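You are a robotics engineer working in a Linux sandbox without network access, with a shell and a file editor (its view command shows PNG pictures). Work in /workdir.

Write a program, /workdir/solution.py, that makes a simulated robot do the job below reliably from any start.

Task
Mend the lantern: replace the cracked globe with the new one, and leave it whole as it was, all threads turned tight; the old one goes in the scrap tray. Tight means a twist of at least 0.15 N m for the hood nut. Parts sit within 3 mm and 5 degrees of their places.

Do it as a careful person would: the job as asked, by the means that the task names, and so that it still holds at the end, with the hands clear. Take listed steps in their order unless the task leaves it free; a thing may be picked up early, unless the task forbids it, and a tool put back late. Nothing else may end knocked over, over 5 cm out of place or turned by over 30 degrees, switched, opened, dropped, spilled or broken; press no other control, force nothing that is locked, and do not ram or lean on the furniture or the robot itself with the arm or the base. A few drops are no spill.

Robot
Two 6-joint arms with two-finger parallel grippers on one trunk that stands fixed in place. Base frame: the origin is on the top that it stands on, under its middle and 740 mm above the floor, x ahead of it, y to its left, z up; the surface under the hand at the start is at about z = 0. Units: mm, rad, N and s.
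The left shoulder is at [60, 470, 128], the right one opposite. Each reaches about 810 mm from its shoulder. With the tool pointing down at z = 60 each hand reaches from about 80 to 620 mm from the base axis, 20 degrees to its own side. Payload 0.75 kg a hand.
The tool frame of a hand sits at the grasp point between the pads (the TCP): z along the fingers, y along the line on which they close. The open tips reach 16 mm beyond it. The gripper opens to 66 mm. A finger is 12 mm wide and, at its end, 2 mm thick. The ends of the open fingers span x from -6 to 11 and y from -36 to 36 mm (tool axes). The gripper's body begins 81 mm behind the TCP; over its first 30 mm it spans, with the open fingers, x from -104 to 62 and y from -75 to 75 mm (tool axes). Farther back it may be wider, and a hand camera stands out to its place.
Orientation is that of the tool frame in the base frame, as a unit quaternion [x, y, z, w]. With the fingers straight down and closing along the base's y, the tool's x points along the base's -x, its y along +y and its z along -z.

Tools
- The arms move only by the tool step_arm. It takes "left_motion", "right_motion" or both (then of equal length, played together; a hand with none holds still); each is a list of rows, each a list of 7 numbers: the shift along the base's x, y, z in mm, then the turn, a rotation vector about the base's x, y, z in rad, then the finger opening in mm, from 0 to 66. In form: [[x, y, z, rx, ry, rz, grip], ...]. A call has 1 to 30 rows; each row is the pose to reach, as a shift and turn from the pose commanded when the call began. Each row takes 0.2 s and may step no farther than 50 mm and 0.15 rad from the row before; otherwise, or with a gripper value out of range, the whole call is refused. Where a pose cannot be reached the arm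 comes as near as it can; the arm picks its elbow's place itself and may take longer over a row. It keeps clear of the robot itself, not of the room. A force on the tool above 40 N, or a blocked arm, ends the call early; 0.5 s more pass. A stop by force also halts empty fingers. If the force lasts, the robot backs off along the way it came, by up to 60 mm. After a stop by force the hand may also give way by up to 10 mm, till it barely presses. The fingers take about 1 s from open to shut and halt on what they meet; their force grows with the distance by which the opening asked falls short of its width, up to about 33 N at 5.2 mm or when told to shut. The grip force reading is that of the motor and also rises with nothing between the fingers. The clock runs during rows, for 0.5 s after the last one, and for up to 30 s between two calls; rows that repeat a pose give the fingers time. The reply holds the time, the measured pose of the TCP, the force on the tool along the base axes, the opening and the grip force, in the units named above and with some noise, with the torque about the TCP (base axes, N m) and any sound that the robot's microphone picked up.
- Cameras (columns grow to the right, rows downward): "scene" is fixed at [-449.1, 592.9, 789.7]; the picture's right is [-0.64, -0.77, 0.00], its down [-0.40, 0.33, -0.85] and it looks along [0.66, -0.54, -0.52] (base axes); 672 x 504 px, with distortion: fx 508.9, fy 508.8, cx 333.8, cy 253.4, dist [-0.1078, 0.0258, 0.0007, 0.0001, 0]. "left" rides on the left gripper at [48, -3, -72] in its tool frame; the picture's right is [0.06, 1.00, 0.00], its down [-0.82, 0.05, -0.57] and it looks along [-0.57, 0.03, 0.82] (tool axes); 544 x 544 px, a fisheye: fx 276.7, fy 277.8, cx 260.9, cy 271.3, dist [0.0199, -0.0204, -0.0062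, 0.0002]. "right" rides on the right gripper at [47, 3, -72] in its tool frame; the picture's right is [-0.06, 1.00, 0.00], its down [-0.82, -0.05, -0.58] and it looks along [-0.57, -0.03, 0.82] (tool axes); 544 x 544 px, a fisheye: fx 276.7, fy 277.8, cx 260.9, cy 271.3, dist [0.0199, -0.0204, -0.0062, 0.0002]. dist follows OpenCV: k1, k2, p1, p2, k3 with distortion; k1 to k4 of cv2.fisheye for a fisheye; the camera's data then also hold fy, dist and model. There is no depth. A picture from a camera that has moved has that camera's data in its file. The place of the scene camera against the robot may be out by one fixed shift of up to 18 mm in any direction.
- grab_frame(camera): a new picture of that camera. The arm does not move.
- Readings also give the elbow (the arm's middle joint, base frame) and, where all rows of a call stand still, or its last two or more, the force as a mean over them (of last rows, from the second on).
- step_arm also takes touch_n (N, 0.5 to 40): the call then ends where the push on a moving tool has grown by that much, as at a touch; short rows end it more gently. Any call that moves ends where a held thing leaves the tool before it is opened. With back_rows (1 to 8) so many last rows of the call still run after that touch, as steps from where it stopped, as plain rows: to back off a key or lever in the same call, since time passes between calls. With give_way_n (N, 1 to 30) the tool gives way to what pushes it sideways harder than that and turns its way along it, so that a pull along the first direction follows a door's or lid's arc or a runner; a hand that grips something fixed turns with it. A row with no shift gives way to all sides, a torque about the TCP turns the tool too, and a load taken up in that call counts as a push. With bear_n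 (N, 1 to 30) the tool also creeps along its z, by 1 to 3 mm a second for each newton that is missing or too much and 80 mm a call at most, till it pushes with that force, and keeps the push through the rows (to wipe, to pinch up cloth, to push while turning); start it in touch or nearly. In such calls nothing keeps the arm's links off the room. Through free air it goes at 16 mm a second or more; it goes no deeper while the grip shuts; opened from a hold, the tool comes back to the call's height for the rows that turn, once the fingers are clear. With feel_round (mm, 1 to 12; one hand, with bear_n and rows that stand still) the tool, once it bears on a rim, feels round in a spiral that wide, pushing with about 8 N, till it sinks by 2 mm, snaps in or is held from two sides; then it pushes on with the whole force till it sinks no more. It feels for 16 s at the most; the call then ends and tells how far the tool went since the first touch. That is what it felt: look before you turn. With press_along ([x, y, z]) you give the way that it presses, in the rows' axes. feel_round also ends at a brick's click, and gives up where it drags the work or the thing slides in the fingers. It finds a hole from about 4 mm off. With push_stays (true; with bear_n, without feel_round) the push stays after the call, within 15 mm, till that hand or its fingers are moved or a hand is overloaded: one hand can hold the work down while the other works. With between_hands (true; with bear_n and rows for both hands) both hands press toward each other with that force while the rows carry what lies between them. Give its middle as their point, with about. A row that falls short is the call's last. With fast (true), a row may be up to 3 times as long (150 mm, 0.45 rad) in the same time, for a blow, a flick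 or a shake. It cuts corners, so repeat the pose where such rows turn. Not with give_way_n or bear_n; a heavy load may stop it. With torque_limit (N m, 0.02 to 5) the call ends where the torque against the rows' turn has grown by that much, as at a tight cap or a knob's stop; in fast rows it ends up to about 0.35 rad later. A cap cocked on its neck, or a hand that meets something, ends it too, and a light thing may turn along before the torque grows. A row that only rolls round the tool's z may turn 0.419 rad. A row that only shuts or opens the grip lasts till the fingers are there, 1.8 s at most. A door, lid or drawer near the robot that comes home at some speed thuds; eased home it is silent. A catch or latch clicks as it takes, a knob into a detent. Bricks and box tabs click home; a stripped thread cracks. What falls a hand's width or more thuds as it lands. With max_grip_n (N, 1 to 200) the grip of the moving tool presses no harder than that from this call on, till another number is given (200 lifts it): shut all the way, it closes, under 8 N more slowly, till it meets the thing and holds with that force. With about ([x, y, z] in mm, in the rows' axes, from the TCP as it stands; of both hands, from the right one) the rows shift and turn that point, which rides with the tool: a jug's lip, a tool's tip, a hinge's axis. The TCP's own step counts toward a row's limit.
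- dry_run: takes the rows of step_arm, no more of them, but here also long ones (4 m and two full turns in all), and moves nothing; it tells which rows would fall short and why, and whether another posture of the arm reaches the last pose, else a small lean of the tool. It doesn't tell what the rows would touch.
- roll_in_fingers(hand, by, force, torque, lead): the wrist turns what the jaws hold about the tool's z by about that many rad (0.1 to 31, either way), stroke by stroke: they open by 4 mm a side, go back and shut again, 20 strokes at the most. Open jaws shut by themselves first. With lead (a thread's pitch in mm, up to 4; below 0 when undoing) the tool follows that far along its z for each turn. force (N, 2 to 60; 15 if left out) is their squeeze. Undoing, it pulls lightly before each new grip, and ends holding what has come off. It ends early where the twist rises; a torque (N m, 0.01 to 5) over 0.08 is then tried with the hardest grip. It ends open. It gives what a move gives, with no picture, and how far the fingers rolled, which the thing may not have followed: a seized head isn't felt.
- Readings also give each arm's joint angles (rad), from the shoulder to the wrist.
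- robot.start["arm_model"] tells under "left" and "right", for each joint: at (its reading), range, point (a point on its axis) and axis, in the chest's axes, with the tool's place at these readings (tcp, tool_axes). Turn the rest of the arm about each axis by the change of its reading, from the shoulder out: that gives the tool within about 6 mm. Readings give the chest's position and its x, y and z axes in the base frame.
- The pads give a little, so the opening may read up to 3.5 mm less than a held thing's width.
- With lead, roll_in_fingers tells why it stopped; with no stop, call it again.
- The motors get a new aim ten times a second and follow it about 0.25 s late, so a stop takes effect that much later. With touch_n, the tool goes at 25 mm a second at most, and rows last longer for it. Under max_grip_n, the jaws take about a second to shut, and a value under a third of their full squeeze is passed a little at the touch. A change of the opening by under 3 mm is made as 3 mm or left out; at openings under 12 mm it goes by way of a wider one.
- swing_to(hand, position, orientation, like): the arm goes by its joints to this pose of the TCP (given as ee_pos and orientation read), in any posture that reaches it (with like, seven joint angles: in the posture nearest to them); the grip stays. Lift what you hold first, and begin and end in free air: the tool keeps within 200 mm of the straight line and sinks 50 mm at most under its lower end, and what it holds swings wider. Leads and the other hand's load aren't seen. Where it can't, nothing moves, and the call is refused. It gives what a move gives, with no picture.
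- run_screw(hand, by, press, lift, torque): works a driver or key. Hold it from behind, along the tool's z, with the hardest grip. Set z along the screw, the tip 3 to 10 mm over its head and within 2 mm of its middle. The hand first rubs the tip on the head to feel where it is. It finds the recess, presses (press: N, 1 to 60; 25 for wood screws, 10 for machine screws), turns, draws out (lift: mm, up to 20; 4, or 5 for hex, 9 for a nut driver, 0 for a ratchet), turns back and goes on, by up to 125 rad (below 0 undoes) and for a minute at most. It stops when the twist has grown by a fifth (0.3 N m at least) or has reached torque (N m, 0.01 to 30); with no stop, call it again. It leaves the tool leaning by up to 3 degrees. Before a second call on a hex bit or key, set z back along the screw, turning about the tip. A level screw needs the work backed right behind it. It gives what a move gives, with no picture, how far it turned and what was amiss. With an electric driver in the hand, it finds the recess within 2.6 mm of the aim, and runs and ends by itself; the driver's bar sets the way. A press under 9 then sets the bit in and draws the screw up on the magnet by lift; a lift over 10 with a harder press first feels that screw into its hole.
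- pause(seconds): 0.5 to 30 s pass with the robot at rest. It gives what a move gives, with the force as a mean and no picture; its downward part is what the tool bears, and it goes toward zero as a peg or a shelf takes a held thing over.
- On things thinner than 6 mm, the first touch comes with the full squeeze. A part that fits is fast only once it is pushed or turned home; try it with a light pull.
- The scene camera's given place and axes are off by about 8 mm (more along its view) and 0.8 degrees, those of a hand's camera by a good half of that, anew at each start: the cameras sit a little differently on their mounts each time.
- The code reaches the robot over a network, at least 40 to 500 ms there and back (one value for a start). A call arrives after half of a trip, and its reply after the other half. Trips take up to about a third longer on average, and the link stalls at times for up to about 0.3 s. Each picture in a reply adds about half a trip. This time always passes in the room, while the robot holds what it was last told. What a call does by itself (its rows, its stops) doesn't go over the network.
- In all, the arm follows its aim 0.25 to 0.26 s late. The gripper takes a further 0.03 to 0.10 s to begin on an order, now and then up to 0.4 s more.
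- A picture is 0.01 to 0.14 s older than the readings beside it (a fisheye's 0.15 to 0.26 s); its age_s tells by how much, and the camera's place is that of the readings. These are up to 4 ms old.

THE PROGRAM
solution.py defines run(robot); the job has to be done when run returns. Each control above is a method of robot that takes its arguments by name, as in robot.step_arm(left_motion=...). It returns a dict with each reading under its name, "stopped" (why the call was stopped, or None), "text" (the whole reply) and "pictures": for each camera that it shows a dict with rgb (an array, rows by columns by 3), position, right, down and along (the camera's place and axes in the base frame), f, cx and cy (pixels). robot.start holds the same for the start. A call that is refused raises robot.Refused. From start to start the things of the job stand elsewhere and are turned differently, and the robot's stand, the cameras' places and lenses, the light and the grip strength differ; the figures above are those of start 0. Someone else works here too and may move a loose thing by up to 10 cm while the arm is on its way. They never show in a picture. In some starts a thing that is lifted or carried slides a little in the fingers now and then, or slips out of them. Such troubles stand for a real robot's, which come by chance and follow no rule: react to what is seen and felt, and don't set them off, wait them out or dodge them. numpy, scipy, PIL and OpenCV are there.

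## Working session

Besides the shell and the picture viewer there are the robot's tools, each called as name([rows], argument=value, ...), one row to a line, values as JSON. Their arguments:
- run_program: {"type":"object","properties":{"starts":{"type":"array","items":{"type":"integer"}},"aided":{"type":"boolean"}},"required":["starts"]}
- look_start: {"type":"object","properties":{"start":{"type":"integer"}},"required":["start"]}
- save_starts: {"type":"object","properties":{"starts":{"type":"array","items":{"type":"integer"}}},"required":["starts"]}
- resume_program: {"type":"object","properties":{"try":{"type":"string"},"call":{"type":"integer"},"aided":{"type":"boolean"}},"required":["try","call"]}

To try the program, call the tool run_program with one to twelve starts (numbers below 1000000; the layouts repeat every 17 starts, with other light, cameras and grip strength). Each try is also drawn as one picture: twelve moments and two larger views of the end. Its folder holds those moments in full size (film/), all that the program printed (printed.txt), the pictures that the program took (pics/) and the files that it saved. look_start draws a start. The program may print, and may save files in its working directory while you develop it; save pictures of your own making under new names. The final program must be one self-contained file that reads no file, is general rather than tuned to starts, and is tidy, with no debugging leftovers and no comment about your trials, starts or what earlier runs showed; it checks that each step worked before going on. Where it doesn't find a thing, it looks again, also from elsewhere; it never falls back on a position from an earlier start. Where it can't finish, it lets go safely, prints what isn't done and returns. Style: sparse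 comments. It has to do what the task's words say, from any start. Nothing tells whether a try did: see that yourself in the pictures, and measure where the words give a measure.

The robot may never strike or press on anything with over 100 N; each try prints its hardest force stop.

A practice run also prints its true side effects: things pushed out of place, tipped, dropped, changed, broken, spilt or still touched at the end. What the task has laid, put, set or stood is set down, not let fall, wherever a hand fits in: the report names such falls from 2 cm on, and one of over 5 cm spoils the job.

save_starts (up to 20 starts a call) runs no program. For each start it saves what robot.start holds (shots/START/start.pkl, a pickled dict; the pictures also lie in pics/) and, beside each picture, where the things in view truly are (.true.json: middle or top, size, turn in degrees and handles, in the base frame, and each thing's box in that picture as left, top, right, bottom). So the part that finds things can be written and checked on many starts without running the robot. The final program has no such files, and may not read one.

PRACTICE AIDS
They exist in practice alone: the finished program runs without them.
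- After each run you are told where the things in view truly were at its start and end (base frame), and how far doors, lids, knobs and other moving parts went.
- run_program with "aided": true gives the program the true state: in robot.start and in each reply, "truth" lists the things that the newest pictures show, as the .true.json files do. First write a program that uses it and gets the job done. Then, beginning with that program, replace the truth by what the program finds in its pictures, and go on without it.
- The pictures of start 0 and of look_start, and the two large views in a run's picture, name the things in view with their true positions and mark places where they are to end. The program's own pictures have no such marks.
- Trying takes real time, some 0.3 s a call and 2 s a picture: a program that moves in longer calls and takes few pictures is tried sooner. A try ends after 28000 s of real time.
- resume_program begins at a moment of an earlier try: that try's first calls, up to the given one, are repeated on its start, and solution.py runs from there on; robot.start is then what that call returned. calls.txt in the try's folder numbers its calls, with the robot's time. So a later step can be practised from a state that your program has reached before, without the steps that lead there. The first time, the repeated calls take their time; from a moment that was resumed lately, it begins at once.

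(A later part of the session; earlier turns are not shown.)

```bash
cd /workdir; ls; ls runs | tail -5; wc -l src/*.py; cat src/a_see.py
```

```text
dev
pics
runs
shots
solution.py
src
start0
view
018_start6
019_start1
019_start4
019_start5
019_start6
  448 src/a_see.py
  285 src/b_arm.py
  377 src/c_job.py
 1110 total
"""Mends the lantern: nut and hood off, cracked globe into the scrap tray, new globe in, hood and nut on.

All parts are round, so each is placed by fitting its outline in the hand cameras' pictures. The arms are
soft: contact is told from how far a hand trails its command. Units are mm, rad and N.
"""
from collections import namedtuple

import cv2
import numpy as np
from scipy import ndimage
from scipy.spatial.transform import Rotation

UP = np.array([0.0, 0.0, 1.0])
FLAT = np.array([1.0, 1.0, 0.0])
DEG = np.pi / 180
norm = np.linalg.norm


def unit(v):
    return v / (norm(v, axis=-1, keepdims=True) + 1e-12)


def turn(vector):
    return Rotation.from_rotvec(vector).as_matrix()


def turn_vector(matrix):
    return Rotation.from_matrix(matrix).as_rotvec()


def turn_onto(a, b):
    """Shortest turn that takes direction a to direction b."""
    axis = np.cross(a, b)
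    return unit(axis) * np.arctan2(norm(axis), a @ b)


def apart(a, b):
    return norm((a - b)[..., :2], axis=-1)


def ramp(x, low, high):
    return np.clip((x - low) / (high - low), 0, 1)


# ---------------------------------------------------------------- colours and shapes

TABLE_COLOUR = np.array([128.0, 162.0, 130.0], np.float32)


def red(c):
    r, g, b = np.moveaxis(c, -1, 0)
    return ramp((r - np.maximum(g, b)) / (r + 15), 0.2, 0.4) * ramp((g - b) / (r - b + 15).clip(15), 0.42, 0.25)


def not_red(c):
    return 1 - red(c)


def brass(c):
    r, g, b = np.moveaxis(c, -1, 0)
    hue = (g - b) / (r - b).clip(15)
    return ramp((r - b) / (r + 15), 0.3, 0.45) * ramp(hue, 0.35, 0.5) * ramp(hue, 1.1, 0.95)


def warm(c):
    r, g, b = np.moveaxis(c, -1, 0)
    return ramp((r - b) / (r + 15), 0.15, 0.35)


def blue(c):
    r, g, b = np.moveaxis(c, -1, 0)
    return ramp((b - r) / (b + 15), 0.15, 0.3) * ramp((b - g) / (b + 15), 0.04, 0.13)


def green(c):
    r, g, b = np.moveaxis(c, -1, 0)
    return ramp((g - r) / (g + 5), 0.08, 0.14) * ramp((g - b) / (g + 5), 0.07, 0.13) * ramp(g, 60, 85) \
        * ramp((g - b) / (g + 5), 0.42, 0.32)


def grey(c):
    return ramp(np.ptp(c, axis=-1) / (c.max(-1) + 5), 0.16, 0.1) * ramp(c.max(-1), 70, 100)


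def dark(c):
    return ramp(c.max(-1), 125, 90) * ramp(np.ptp(c, axis=-1), 30, 18)


# A convex piece of a round part as (radius, height) points. Its outline is sought as an edge of its colour,
# as a bright line (RIM) or not at all (None).
Piece = namedtuple("Piece", "profile colour")
RIM = "rim"


def piece(colour, *profile):
    return Piece(np.array(profile, float), colour)


def raised(pieces, height):
    return [Piece(p.profile + [0, height], p.colour) for p in pieces]


GLOBE_SEAT, HOOD_SEAT, NUT_SEAT, THREAD_TOP, ROD_TOP = 124.0, 190.0, 222.0, 228.0, 236.0
CANISTER = [piece(blue, (46, 4), (52, 8), (53.4, 14.5), (53.7, 46), (53, 60), (42.75, 79), (24, 90))]
CUP = [piece(None, (14, 110), (35, 120), (35, 132))]
CUP_RIM = [piece(RIM, (33, 132.3))]
TUBE = [piece(brass, (6, 192), (6, 218))]
ROD_TIP = [piece(not_red, (3, 224), (3, 234.5), (2, 236))]
HOOD = [piece(red, (42.15, 0.1), (42.1, 1.5), (30, 9), (17.5, 14.8)), piece(red, (17.8, 15), (17.3, 31), (16.4, 32.2))]
NUT = [piece(warm, (12.2, 3), (12.4, 15), (12, 17.3), (5, 20))]
GLOBE = [piece(RIM, (28, 70)), piece(RIM, (28, 0.5))]
GLASS = [piece(None, (29, 0), (29, 70))]
BARE_LANTERN = CANISTER + CUP + CUP_RIM + TUBE
HOODED_LANTERN = CANISTER + CUP + raised(GLASS, GLOBE_SEAT) + raised(HOOD, HOOD_SEAT)

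# Where a round part is: the middle of its underside, and its axis.
Place = namedtuple("Place", "foot axis")
Fit = namedtuple("Fit", "foot axis shares count")


def frame_of(place):
    return turn(turn_onto(UP, place.axis))


def outline(profile, eye):
    """Points on a piece's outline as seen from eye, with their outward normals."""
    angle = np.linspace(0, 2 * np.pi, 96, endpoint=False)
    points = np.vstack([np.column_stack([r * np.cos(angle), r * np.sin(angle), np.full(96, z)]) for r, z in profile])
    middle = points.mean(0)
    seen = (points - eye) @ turn(turn_onto(UP, unit(middle - eye)))
    flat = seen[:, :2] / seen[:, 2:].clip(5)
    order = cv2.convexHull((flat * 1000).astype(np.float32), returnPoints=False).ravel()
    order = np.append(order, order[0])
    run = np.r_[0, np.cumsum(norm(np.diff(flat[order], axis=0), axis=1))]

    def along(at):
        return np.column_stack([np.interp(at % run[-1], run, points[order, k]) for k in range(3)])

    at = np.linspace(0, run[-1], int(np.clip(run[-1] / 0.012, 24, 160)), endpoint=False)
    spots = along(at)
    normals = unit(np.cross(along(at + 0.002) - along(at - 0.002), spots - eye))
    return spots, normals * np.sign(((spots - middle) * normals).sum(1))[:, None]


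def blocked(spots, eye, profile, both_ways=False):
    """Which spots lie behind a piece (or, both ways, in front of it too)."""
    steps = np.arange(-90 if both_ways else 3, 230, 2.0)
    ray = spots[:, None] + unit(eye - spots)[:, None] * steps[:, None]
    radius, height = np.hypot(ray[..., 0], ray[..., 1]), ray[..., 2]
    inside = (height > profile[0, 1] - 1) & (height < profile[-1, 1] + 1)
    return (inside & (radius < np.interp(height, profile[:, 1], profile[:, 0]) + 1.5)).any(1)


# ---------------------------------------------------------------- pictures

def strips(image, pixels, normals, reach):
    """Colours along each normal, every half pixel."""
    offsets = np.arange(-reach - 5, reach + 5.01, 0.5)
    total = 0
    for side in (-1, 0, 1):
        at = (pixels + side * normals[:, ::-1] * [1, -1])[:, None] + normals[:, None] * offsets[:, None]
        total = total + cv2.remap(image, at.astype(np.float32), None, cv2.INTER_LINEAR)
    return offsets, total / 3


def peaks(signal, near, offsets):
    """Offset and height of each row's peak close to the given index."""
    rows = np.arange(len(signal))
    at = near + signal[rows[:, None], near[:, None] + np.arange(-3, 4)].argmax(1) - 3
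    before, top, after = (signal[rows, at + k] for k in (-1, 0, 1))
    fine = 0.25 * (before - after) / np.minimum(before - 2 * top + after, -1e-6)
    return offsets[at] + fine.clip(-0.5, 0.5), np.where((top >= before) & (top >= after), top, 0)


def find_edges(image, pixels, normals, reach, colour):
    offsets, colours = strips(image, pixels, normals, reach)
    rows = np.arange(len(pixels))
    if colour is RIM:
        light = colours.min(2)
        smooth = ndimage.gaussian_filter1d(light, 2, axis=1)
        score = smooth[:, 10:-10] - np.maximum(smooth[:, 3:-17], smooth[:, 17:-3])
        best = score.argmax(1)
        shift, height = peaks(-ndimage.gaussian_filter1d(light, 3, axis=1, order=2), best + 10, offsets)
        found = (score[rows, best] > 5) & (height > 0)
    else:
        match = ndimage.uniform_filter1d(colour(colours), 5, axis=1)
        step = match[:, 5:-15] - match[:, 15:-5]
        slope = ndimage.gaussian_filter1d(colours, 1.6, axis=1, order=1)
        best = (step * np.sqrt(norm(slope, axis=2)[:, 10:-10])).argmax(1)
        change = unit(colours[rows, best + 15] - colours[rows, best + 5])
        shift, height = peaks((slope * change[:, None]).sum(2), best + 10, offsets)
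        found = (step[rows, best] > 0.45) & (height > 2)
    return pixels + normals * shift[:, None], found


def robust_step(residual, x, spread, scale, first=False):
    """One Gauss-Newton step that discounts outliers, with x held to zero within spread."""
    r = residual(x)
    slopes = np.column_stack([(residual(x + 0.01 * e) - r) / 0.01 for e in np.eye(len(x))])
    weights = 1 / (1 + (r / ((6 if first else 2) * scale)) ** 2) / scale ** 2
    prior = np.diag(1 / np.square(spread))
    return x - np.linalg.solve(slopes.T @ (slopes * weights[:, None]) + prior, slopes.T @ (weights * r) + prior @ x)


class Fisheye:
    def __init__(self, picture):
        self.focal = np.array([picture["f"], picture.get("fy", picture["f"])])
        self.middle = np.array([picture["cx"], picture["cy"]])
        self.poly = np.r_[np.array(picture["dist"])[3::-1], 1]

    def pixels(self, points):
        off = np.hypot(points[..., 0], points[..., 1]) + 1e-9
        angle = np.arctan2(off, points[..., 2]).clip(0, 1.4)
        return points[..., :2] * (angle * np.polyval(self.poly, angle ** 2) / off)[..., None] * self.focal + self.middle

    def rays(self, pixels):
        flat = (pixels - self.middle) / self.focal
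        bent = norm(flat, axis=-1) + 1e-9
        angle = bent
        for _ in range(10):
            angle = np.minimum(bent / np.polyval(self.poly, angle ** 2), 1.4)
        return np.concatenate([flat * (np.sin(angle) / bent)[..., None], np.cos(angle)[..., None]], -1)


def finger_corners(gap, side):
    """Corners of a finger's outline in the tool frame: outer edge, tip, inner edge."""
    corners = np.array([(15.16, 14.87, -16.04), (8.93, 2.56, 13.96), (8.93, 0.06, 13.96), (-0.81, 0.06, 13.96),
                        (-22.49, 6.11, -46.04)])
    return (corners + [0, gap / 2, 0]) * [1, side, 1]


def finger_edges(gap):
    points, directions = [], []
    for side in (-1, 1):
        corners = finger_corners(gap, side)
        for start, parts in ((0, np.linspace(0, 0.9, 14)), (2, np.linspace(0.2, 0.8, 6)), (3, np.linspace(0.06, 1, 20))):
            edge = corners[start + 1] - corners[start]
            points.append(corners[start] + edge * parts[:, None])
            directions.append(np.tile(-side * unit(edge), (len(parts), 1)))
    return np.vstack(points), np.vstack(directions)


def fit_mount(lens, given, views):
    """The camera's axes and place in the tool frame, from where it sees the fingers; and the share of edges that fit."""
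    points, directions = finger_edges(views[0].gap)

    def mount(x):
        return given[0] @ turn(x[3:] * DEG), given[1] + x[:3]

    def project(x, at):
        axes, eye = mount(x)
        return lens.pixels((at - eye) @ axes)

    def with_normals(x):
        pixels = project(x, points)
        return pixels, unit(project(x, points + 0.1 * directions) - pixels)[:, ::-1] * [1, -1]

    shade = cv2.GaussianBlur(np.mean([np.minimum(v.image.max(2), 130) for v in views], 0), (0, 0), 2)

    def contrast(x):
        pixels, normals = with_normals(x)
        sides = [ndimage.map_coordinates(shade, (pixels + k * normals).T[::-1], order=1) for k in (3, -3)]
        return (sides[0] - sides[1])[points[:, 2] > -2].mean()

    across = np.arange(-12, 12.1, 1.5)
    x = max((np.array([a, b, c, 0, 0, 0]) for a in across for b in across for c in range(-20, 21, 5)), key=contrast)
    for reach in (10, 6, 4, 2, 2):
        pixels, normals = with_normals(x)
        edges, found = map(np.array, zip(*(find_edges(v.image, pixels, normals, reach, dark) for v in views)))

        def residual(x):
            return ((project(x, points) - edges) * normals).sum(-1)[found]

        for _ in range(4):
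            x = robust_step(residual, x, [6, 6, 8, 0.3, 0.3, 0.3], max(0.15, reach / 10) * len(views) ** 0.25)
    return mount(x), (abs(residual(x)) < 0.6).sum() / found.size


class View:
    """A hand camera's picture, with the table's colour as the white balance."""

    def __init__(self, arm, picture):
        self.arm, self.lens, self.gap = arm, arm.lens, arm.gap
        self.reading = arm.reading
        image = picture["rgb"].astype(np.float32)
        r, g, b = image[::4, ::4].reshape(-1, 3).T
        table = (g > 1.08 * r) & (g > 1.03 * b) & (g < 1.5 * b) & (g > 70)
        if table.mean() > 0.04:
            arm.gains = TABLE_COLOUR / np.median([r[table], g[table], b[table]], axis=1)
        self.image = image * arm.gains
        self.update()

    def update(self):
        self.tcp, self.tool = self.arm.corrected(*self.reading)
        axes, eye = self.arm.mount
        self.axes, self.eye = self.tool @ axes, self.tcp + self.tool @ eye
        self.clear = np.zeros(self.image.shape[:2], np.uint8)
        cv2.circle(self.clear, tuple(self.lens.middle.astype(int).tolist()), 288, 1, -1)
        for side in (-1, 1):
            corners = finger_corners(self.gap, side)
            corners = np.vstack([corners, corners[-1] + [(0, 0, -50), (30, 70 * side, -50)],
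                                 corners[0] + [(5, 70 * side, -25), (8, 12 * side, -5)], corners[0]])
            edge = np.vstack([np.linspace(a, b, 8) for a, b in zip(corners, corners[1:])])
            cv2.fillPoly(self.clear, [self.lens.pixels((edge - eye) @ axes).round().astype(np.int32)], 0)
        self.clear = cv2.erode(self.clear, np.ones((7, 7), np.uint8), borderValue=0)

    def pixels(self, points):
        return self.lens.pixels((points - self.eye) @ self.axes)

    def shows(self, pixels):
        return ndimage.map_coordinates(self.clear, np.moveaxis(pixels, -1, 0)[::-1], order=0) > 0

    def hide(self, pieces, place):
        """Leaves out of the picture what a held part covers."""
        frame = frame_of(place)
        for one in pieces:
            spots, normals = outline(one.profile, (self.eye - place.foot) @ frame)
            edge = self.pixels((spots + 1.5 * normals) @ frame.T + place.foot)
            cv2.fillPoly(self.clear, [edge.round().astype(np.int32)], 0)

    def visible_outline(self, one, pieces, place):
        frame = frame_of(place)
        eye = (self.eye - place.foot) @ frame
        spots, normals = outline(one.profile, eye)
        keep = np.ones(len(spots), bool)
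        for other in pieces:
            if other is not one and other.colour is not RIM and not (one.colour is RIM and other.colour is None):
                keep &= ~blocked(spots, eye, other.profile, other.colour is one.colour)
        if one.colour is blue:
            keep &= spots[:, 2] > 11
        spots, normals = spots @ frame.T + place.foot, normals @ frame.T
        keep &= self.shows(self.pixels(spots))
        return spots[keep], normals[keep]

    def fit(self, pieces, guess, spread, reaches=(16, 8, 4, 2)):
        """Fits a part's outline. spread is how far it may lie from the guess: sideways, in height, in degrees of tilt."""
        start = frame_of(guess)

        def place(x):
            return Place(guess.foot + start @ x[:3], start @ unit(np.r_[x[3:] * DEG, 1]))

        def misses(x):
            foot, axis = place(x)
            result = []
            for profile, planes, ranges, _ in sightings:
                along = planes @ axis
                reach_out = (np.sqrt(1 - along ** 2)[:, None] * profile[:, 0] + along[:, None] * profile[:, 1]).max(1)
                result.append((reach_out + planes @ (foot - self.eye)) / ranges * self.lens.focal[0])
            return result

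        x = np.zeros(5)
        for reach in reaches:
            sightings = []
            for one in pieces:
                if one.colour is None:
                    continue
                spots, normals = self.visible_outline(one, pieces, place(x))
                sought, planes = len(spots), normals
                if sought:
                    pixels = self.pixels(spots)
                    edges, found = find_edges(self.image, pixels, unit(self.pixels(spots + 0.1 * normals) - pixels),
                                              reach, one.colour)
                    found &= self.shows(edges) & (one.colour is not RIM or reach <= 6)
                    rays, spots = self.lens.rays(edges[found]) @ self.axes.T, spots[found]
                    planes = unit(normals[found] - rays * (rays * normals[found]).sum(1)[:, None])
                sightings.append((one.profile, planes, norm(spots - self.eye, axis=1), sought))
            for k in range(4):
                x = robust_step(lambda x: np.concatenate(misses(x)), x, np.array(spread)[[0, 0, 1, 2, 2]],
                                max(0.5, reach / 6), k == 0)
        good = np.array([(abs(m) < 1.2).sum() for m in misses(x)])
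        return Fit(*place(x), good / np.maximum([s[3] for s in sightings], 8), good.sum())

    def plan(self, values, height, grid):
        """The picture's values laid out on a level plane, and where the plane is in view."""
        pixels = self.pixels(grid + UP * height)
        seen = self.shows(pixels)
        return cv2.remap(values.astype(np.float32), pixels.astype(np.float32), None, cv2.INTER_LINEAR) * seen, seen

    def rims(self):
        light = cv2.GaussianBlur(self.image.min(2), (0, 0), 0.8)
        return ramp(light - cv2.morphologyEx(light, cv2.MORPH_OPEN, np.ones((9, 9), np.uint8)), 4, 16)

    def spot(self, bands, near, within, cell=3.0, shape=np.hypot):
        """Likely places of a thing with their scores, best first. Each band (values, height, from, to) should be full."""
        steps = np.arange(-within - 90, within + 90, cell)
        grid = np.stack(np.meshgrid(near[0] + steps, near[1] + steps, [0.0], indexing="ij"), -1)[:, :, 0]
        score = (apart(grid, near) < within).astype(np.float32)
        for values, height, inner, outer in bands:
            line = np.arange(-np.ceil(1.6 * outer / cell), np.ceil(1.6 * outer / cell) + 1) * cell
            radius = shape(*np.meshgrid(line, line, indexing="ij"))
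            band = ((radius >= inner) & (radius <= outer)).astype(np.float32)
            full, seen = (cv2.filter2D(m.astype(np.float32), -1, band / band.sum()) for m in self.plan(values, height, grid))
            score *= full / np.maximum(seen, 0.55)
        found = []
        while len(found) < 3 and score.max() > 0.15:
            best = grid[np.unravel_index(score.argmax(), score.shape)]
            found.append((score.max(), best))
            score[apart(grid, best) < 15] = 0
        return found

    def find(self, kind, near, within):
        """The best fit of a thing that stands upright within reach of near, or None."""
        guesses = [near * FLAT] + [p for _, p in self.spot(kind.bands(self), near, within, kind.cell)]
        fits = [self.fit(kind.pieces, Place(guess, UP), *kind.leeway) for guess in guesses]
        best = max(fits, key=lambda f: f.count)
        ray = unit((best.foot - self.eye) * FLAT)
        fits += [self.fit(kind.pieces, Place(best.foot * FLAT + step * ray, UP), kind.leeway[0], (6, 5, 3, 2))
                 for step in (-10, 0, 10)]
        fits = [f for f in fits if convinces(f, kind) and abs(f.foot[2]) < 25 and f.axis[2] > 0.98]
        return max(fits, key=lambda f: f.count, default=None)

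    def find_tray(self, near, within):
        """The score and the middle of the likeliest tray."""
        bands = [(1 - green(self.image), 22, 50, 60), (green(self.image), 14, 64, 78), (grey(self.image), 10, 0, 48)]
        found = []
        for c, s in zip(np.cos(np.arange(0, 180, 12) * DEG), np.sin(np.arange(0, 180, 12) * DEG)):
            found += self.spot(bands, near, within, 4, lambda x, y: np.maximum(abs(c * x + s * y) - 10, abs(c * y - s * x)))
        return max(found, key=lambda f: f[0], default=(0, near))


def convinces(fit, kind):
    return (fit.shares >= kind.needs).all(1).any()


def hood_bands(height):
    return lambda view: [(red(view.image), height + 10, 0, 36), (not_red(view.image), height + 5, 52, 66)]


def canister_bands(view):
    return [(blue(view.image), 55, 30, 46), (1 - blue(view.image), 50, 70, 85)]


def nut_bands(view):
    return [(brass(view.image), 15, 0, 9), (1 - brass(view.image), 12, 20, 28)]


def globe_bands(view):
    return [(view.rims(), 70, 26, 30), (1 - view.rims(), 70, 34, 42), (1 - dark(view.image), 70, 0, 24)]


# How a thing is found: its pieces, bands and cell for spot, spread and reaches for fit, least share of each outline.
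Kind = namedtuple("Kind", "pieces bands cell leeway needs")
WIDE = ((30, 10, 3), (25, 15, 8, 4, 2))
HOODED_KIND = Kind(HOODED_LANTERN, hood_bands(HOOD_SEAT), 3, WIDE, [(0, 0.6, 0)])
BARE_KIND = Kind(BARE_LANTERN, canister_bands, 3, WIDE, [(0.25, 0.25, 0), (0, 0.1, 0.55)])
NUT_KIND = Kind(NUT, nut_bands, 2, ((10, 4, 1), (12, 6, 3, 2)), [(0.5,)])
HOOD_KIND = Kind(HOOD, hood_bands(0), 3, ((15, 8, 2), (20, 10, 5, 2)), [(0.7, 0)])
GLOBE_KIND = Kind(GLOBE, globe_bands, 2, ((10, 10, 2), (6, 5, 3, 2)), [(0.7, 0)])
```

```bash
cd /workdir; cat src/b_arm.py
```

```text
# ---------------------------------------------------------------- arms

SAFE_HEIGHT = 305.0


class Trouble(Exception):
    """A step did not work."""


class Slipped(Trouble):
    """The held part has left the fingers."""


class Arm:
    """One arm. A pose is the grasp point, the tool's tilt away from the shoulder (0 is down) and its roll."""

    def __init__(self, robot, side):
        self.robot, self.side = robot, side
        model = robot.start["arm_model"][side]
        joints = np.array(model["point"], float)
        self.shoulder = joints[1] + robot.start["chest position"]
        self.upper, self.fore = norm(joints[3] - joints[1]), norm(joints[5] - joints[3])
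        self.hand = norm(model["tcp"] - joints[5])
        self.slack, self.rise, self.lantern = np.zeros(3), 0.0, np.zeros(3)
        self.doubt = np.diag([4.0, 4, 4, 8, 1000, 1000]) ** 2
        self.trim, self.twist = np.zeros(3), np.zeros(3)
        self.grip, self.part, self.hold = 66.0, None, None
        self.take_reading(robot.start)
        self.sighted_from = self.reading
        self.restart()
        point, tool = self.reading
        self.aim = (point + 6.5 * UP, turn(turn_onto(tool[:, 2], -UP)) @ tool)

        picture = robot.start["pictures"][side]
        self.lens, self.gains = Fisheye(picture), np.ones(3, np.float32)
        axes = Rotation.from_matrix(np.column_stack([picture[k] for k in ("right", "down", "along")])).as_matrix()
        self.mount = (self.reading[1].T @ axes, (picture["position"] - self.reading[0]) @ self.reading[1])

    def take_reading(self, reply):
        self.reply = reply
        self.reading = (np.array(reply[self.side + "_ee_pos"], float),
                        Rotation.from_quat(reply[self.side + "_orientation"]).as_matrix())
        self.gap = reply[self.side + "_finger_gap"]

    def restart(self):
        """Takes the measured pose as the commanded one."""
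        self.aim = self.reading
        point, tool = self.pose
        tilt = self.tilt_of(point, tool)
        self.goal = (point, tilt, turn_vector(self.tool_frame(point, tilt, 0).T @ tool)[2])

    def out(self, point):
        return unit((point - self.shoulder) * FLAT)

    def basis(self, point):
        """Away from the shoulder, across, up."""
        return np.column_stack([self.out(point), np.cross(UP, self.out(point)), UP])

    def station(self, distance, heading, height):
        """A point by its distance from the shoulder and its heading, turned from ahead toward the other arm."""
        sideways = -np.sign(self.shoulder[1]) * np.sin(heading)
        return self.shoulder * FLAT + [distance * np.cos(heading), distance * sideways, height]

    def tilt_of(self, point, tool):
        return np.arctan2(tool[:, 2] @ self.out(point), -tool[2, 2])

    def tool_frame(self, point, tilt, roll):
        out = self.out(point)
        along, across = out * np.sin(tilt) - UP * np.cos(tilt), np.cross(UP, out)
        return np.column_stack([np.cross(across, along), across, along]) @ turn(UP * roll)

    def links(self, point, tilt):
        """Elbow and wrist."""
        wrist = point - self.hand * (self.out(point) * np.sin(tilt) - UP * np.cos(tilt))
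        span = norm(wrist - self.shoulder)
        bend = np.arccos(np.clip((self.upper ** 2 + span ** 2 - self.fore ** 2) / (2 * self.upper * span), -1, 1))
        elbow = self.shoulder + self.upper * turn(np.cross(self.out(point), UP) * bend) @ unit(wrist - self.shoulder)
        return elbow, wrist

    def sag(self, point, tilt):
        """How far above a point the hand has to be sent."""
        return 0.06 * (norm(self.links(point, tilt)[1] - self.shoulder) - 280) - self.rise

    def reaches(self, point, tilt):
        point = point + UP * self.sag(point, tilt)
        elbow, wrist = self.links(point, tilt + self.slack[0])
        span = wrist - self.shoulder
        return (150 < norm(span) < self.upper + self.fore - 15 and span @ self.out(point) > 70
                and unit(wrist - elbow) @ unit(point - wrist) > np.cos(2.1))

    def least_tilt(self, *points):
        for tilt in np.arange(0, 84, 2) * DEG:
            if all(self.reaches(point, tilt) for point in points):
                return tilt
        return None

    def slack_axes(self, point, tool):
        """The axes about which the hand may be turned against its readings: pitch, forearm, tool."""
        elbow, wrist = self.links(point, self.tilt_of(point, tool))
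        return np.column_stack([np.cross(UP, self.out(point)), unit(wrist - elbow), tool[:, 2]])

    def corrected(self, point, tool):
        return point + UP * self.rise, turn(self.slack_axes(point, tool) @ self.slack) @ tool

    @property
    def pose(self):
        return self.corrected(*self.reading)

    def take_bearing(self, view, fit):
        """Kalman update of slack, rise and the lantern's place from one sight of it, standing upright on the table."""
        point, tool = view.reading
        top, axis = (fit.foot + 200 * fit.axis - view.tcp) @ view.tool, fit.axis @ view.tool
        axes = self.slack_axes(point, tool)

        def residual(x):
            frame = turn(axes @ x[:3] * DEG) @ tool
            return np.r_[point + frame @ top + [-x[4], -x[5], x[3] - 200], (frame @ axis)[:2] / DEG]

        moved = norm(point - self.sighted_from[0]) + 200 * norm(tool[:, 2] - self.sighted_from[1][:, 2])
        self.sighted_from = view.reading
        self.doubt += np.diag([0.1, 0.1, 0.1, 0.3, 0.3, 0.3] + moved * np.array([3, 3, 2, 15, 10, 10]) / 1000) ** 2
        x = np.r_[self.slack / DEG, self.rise, self.lantern[:2]]
        r = residual(x)
        if norm(r[:2]) > 6:
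            self.doubt[4:, 4:] += np.eye(2) * norm(r[:2]) ** 2
        slopes = np.column_stack([(residual(x + 0.01 * e) - r) / 0.01 for e in np.eye(6)])
        noise = np.diag([0.3, 0.3, 0.6, 0.4, 0.4] + (norm(top) / 100) ** 2 * np.array([0.5, 0.5, 0.7, 0.08, 0.08])) ** 2
        gain = self.doubt @ slopes.T @ np.linalg.inv(slopes @ self.doubt @ slopes.T + noise)
        x, self.doubt = x - gain @ r, self.doubt - gain @ slopes @ self.doubt
        self.slack, self.rise, self.lantern = x[:3] * DEG, x[3], np.r_[x[4:], 0]

    def command(self, point, tilt, roll):
        tool = self.tool_frame(point, tilt, roll)
        return (point + UP * self.sag(point, tilt) + self.basis(point) @ self.trim,
                turn(self.slack_axes(point, tool) @ (self.twist - self.slack)) @ tool)

    def play(self, aims, largest_turn=0.13, **options):
        """Sends the hand through these commanded poses. Returns why it was stopped, if it was."""
        steps, last = [], self.aim
        for point, tool in aims:
            shift, swing = point - last[0], turn_vector(tool @ last[1].T)
            count = int(max(norm(shift) / 45, norm(swing) / largest_turn)) + 1
            steps += [(last[0] + shift * f, turn(swing * f) @ last[1]) for f in np.arange(1, count + 1) / count]
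            last = point, tool
        while steps:
            rows, before = [], self.aim
            for point, tool in steps[:30]:
                swing = turn_vector(tool @ before[1].T)
                if rows and norm(swing - rows[-1][3:6]) > 0.5:
                    break
                rows.append([*(point - before[0]).tolist(), *swing.tolist(), self.grip])
            self.aim, steps = steps[len(rows) - 1], steps[len(rows):]
            self.take_reading(self.robot.step_arm(**{self.side + "_motion": rows}, **options))
            if self.reply["stopped"]:
                self.restart()
                return self.reply["stopped"]
            if "out of reach" in self.reply["text"]:
                self.restart()
                self.aim = self.command(*self.goal)
                return "out of reach"
        return None

    def follow(self, goals, **options):
        self.goal = goals[-1]
        stop = self.play([self.command(*goal) for goal in goals], **options)
        if self.part and self.gap < self.part.width / 2:
            raise Slipped(f"the {self.part.name} slipped out of the {self.side} hand")
        if stop:
            raise Trouble(f"the {self.side} arm was stopped: {stop}")

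    def path(self, start, end):
        """An eased swing round the shoulder from one pose to another."""
        def polar(point, tilt, roll):
            x, y, _ = point - self.shoulder
            return np.array([np.hypot(x, y), np.arctan2(y, x), point[2], tilt, roll])

        a, b = polar(*start), polar(*end)
        count = int(max(norm(end[0] - start[0]) / 28, norm((b - a)[[1, 3, 4]]) / 0.08)) + 2
        poses = [a + (b - a) * (1 - np.cos(np.pi * k / count)) / 2 for k in range(1, count + 1)]
        return [(self.shoulder * FLAT + [d * np.cos(h), d * np.sin(h), z], tilt, roll) for d, h, z, tilt, roll in poses]

    def tilt_for(self, point, tilt):
        """That tilt, or the nearest with which the point is in reach."""
        tilts = [t for t in tilt + np.arange(-80, 81, 2) * DEG if -0.2 < t < 1.5 and self.reaches(point, t)]
        if not tilts:
            raise Trouble(f"{point.round()} is out of the {self.side} arm's reach")
        return min(tilts, key=lambda t: abs(t - tilt))

    def move(self, point, tilt=0.0, roll=0.0):
        end = (point, self.tilt_for(point, tilt), roll)
        self.follow(self.path(self.goal, end) + [end])

    def travel(self, point, tilt=0.0):
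        """Goes to a point by way of a height that clears everything on the table."""
        stops = [self.goal]
        if apart(point, self.goal[0]) > 25:
            for low, its_tilt, roll in (self.goal, (point, tilt, 0.0)):
                high = low * FLAT + UP * max(low[2], SAFE_HEIGHT)
                stops.append((high, self.tilt_for(high, its_tilt), roll))
        stops.append((point, self.tilt_for(point, tilt), 0.0))
        legs = [self.path(a, b) for a, b in zip(stops, stops[1:]) if norm(a[0] - b[0]) + abs(a[2] - b[2]) > 0.1]
        self.follow(sum(legs, []) + stops[-1:])

    def settle(self, point, tilt=0.0, roll=0.0, within=0.6, lead=6.0):
        """Comes to a pose exactly. It always comes in the same way, so that the joints' friction stays the same."""
        above = point + self.basis(point) @ [lead, lead, 15]
        for _ in range(4):
            self.follow([(p, tilt, roll) for p in (above, above, above, point + 10 * UP, point + 5 * UP, point, point)])
            at, tool = self.pose
            off, askew = (point - at) @ self.basis(point), turn_vector(self.tool_frame(point, tilt, roll) @ tool.T)
            if norm(off[:2]) < within and abs(off[2]) < 2.5 + within and norm(askew[:2]) < 0.8 * DEG:
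                return
            axes = self.slack_axes(at, tool)
            self.trim = (self.trim + off * [0.9, 0.8, 0.7]).clip(-15, 15)
            self.twist = (self.twist + np.linalg.solve(axes.T @ axes + 0.1 * np.eye(3), axes.T @ askew)).clip(-0.08, 0.08)

    def nudge(self, point):
        """A small correction toward a point, without leaving it."""
        aimed, tilt, roll = self.goal
        self.trim = (self.trim + 0.7 * (aimed - self.pose[0]) @ self.basis(point)).clip(-15, 15)
        self.follow([(point, tilt, roll)] * 2)

    def plumb(self, height, pace=5.0):
        """Goes straight up or down. Returns how far above that height the hand ends."""
        point, tilt, roll = self.goal
        heights = np.linspace(point[2], height, int(abs(height - point[2]) / pace) + 2)
        self.follow([(point * FLAT + z * UP, tilt, roll) for z in [*heights[1:], height]])
        return self.pose[0][2] - height

    def draw(self, height):
        """A long way straight up or down, steering back to the line after each stretch."""
        stretch, rising, trim = 10, height > self.goal[0][2], self.trim.copy()
        self.trim[0] += 2 * rising
        while abs(height - self.goal[0][2]) > 0.1:
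            self.plumb(self.goal[0][2] + np.clip(height - self.goal[0][2], -stretch, stretch), stretch / 4)
            point = self.goal[0]
            self.trim[0] = np.clip(self.trim[0] + 0.8 * (point - self.pose[0]) @ self.out(point), -15, 15)
            stretch = min(2 * stretch, 32)
        if rising:
            self.trim = trim

    def roll(self, angle, pace=0.4, **options):
        """Rolls the wrist alone. Returns why it was stopped, if it was."""
        point, tilt, start = self.goal
        rolls = np.linspace(0, angle - start, int(abs(angle - start) / pace) + 2)[1:]
        self.goal = (point, tilt, angle)
        return self.play([(self.aim[0], self.aim[1] @ turn(UP * r)) for r in rolls], 0.41, **options)

    def shut(self, force):
        self.grip = 0.0
        self.play([self.aim], max_grip_n=force)
        return self.gap

    def open(self, gap=66.0):
        if self.grip != gap:
            self.grip, self.part = float(gap), None
            self.play([self.aim])

    def look(self):
        return View(self, self.robot.grab_frame(camera=self.side)["pictures"][self.side])

    def grasp(self, part, foot):
        """Shuts on a part that stands at foot. Returns whether it has it."""
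        point, tool = self.pose
        if abs(self.shut(part.force) - part.width) > 3:
            self.open(part.opening)
            return False
        self.part, self.hold = part, Place((foot - point) @ tool * [1, 0, 1], UP @ tool * [1, 0, 1])
        return True

    @property
    def load(self):
        """Where the held part is."""
        point, tool = self.pose
        return Place(point + tool @ self.hold.foot, tool @ unit(self.hold.axis))

    def carrying(self, foot):
        """The grasp point and tilt with which the held part stands upright at foot."""
        tilt = np.arctan2(-self.hold.axis[0], -self.hold.axis[2])
        point = foot
        for _ in range(3):
            point = foot - self.tool_frame(point, tilt, 0) @ self.hold.foot
        return point, tilt
```

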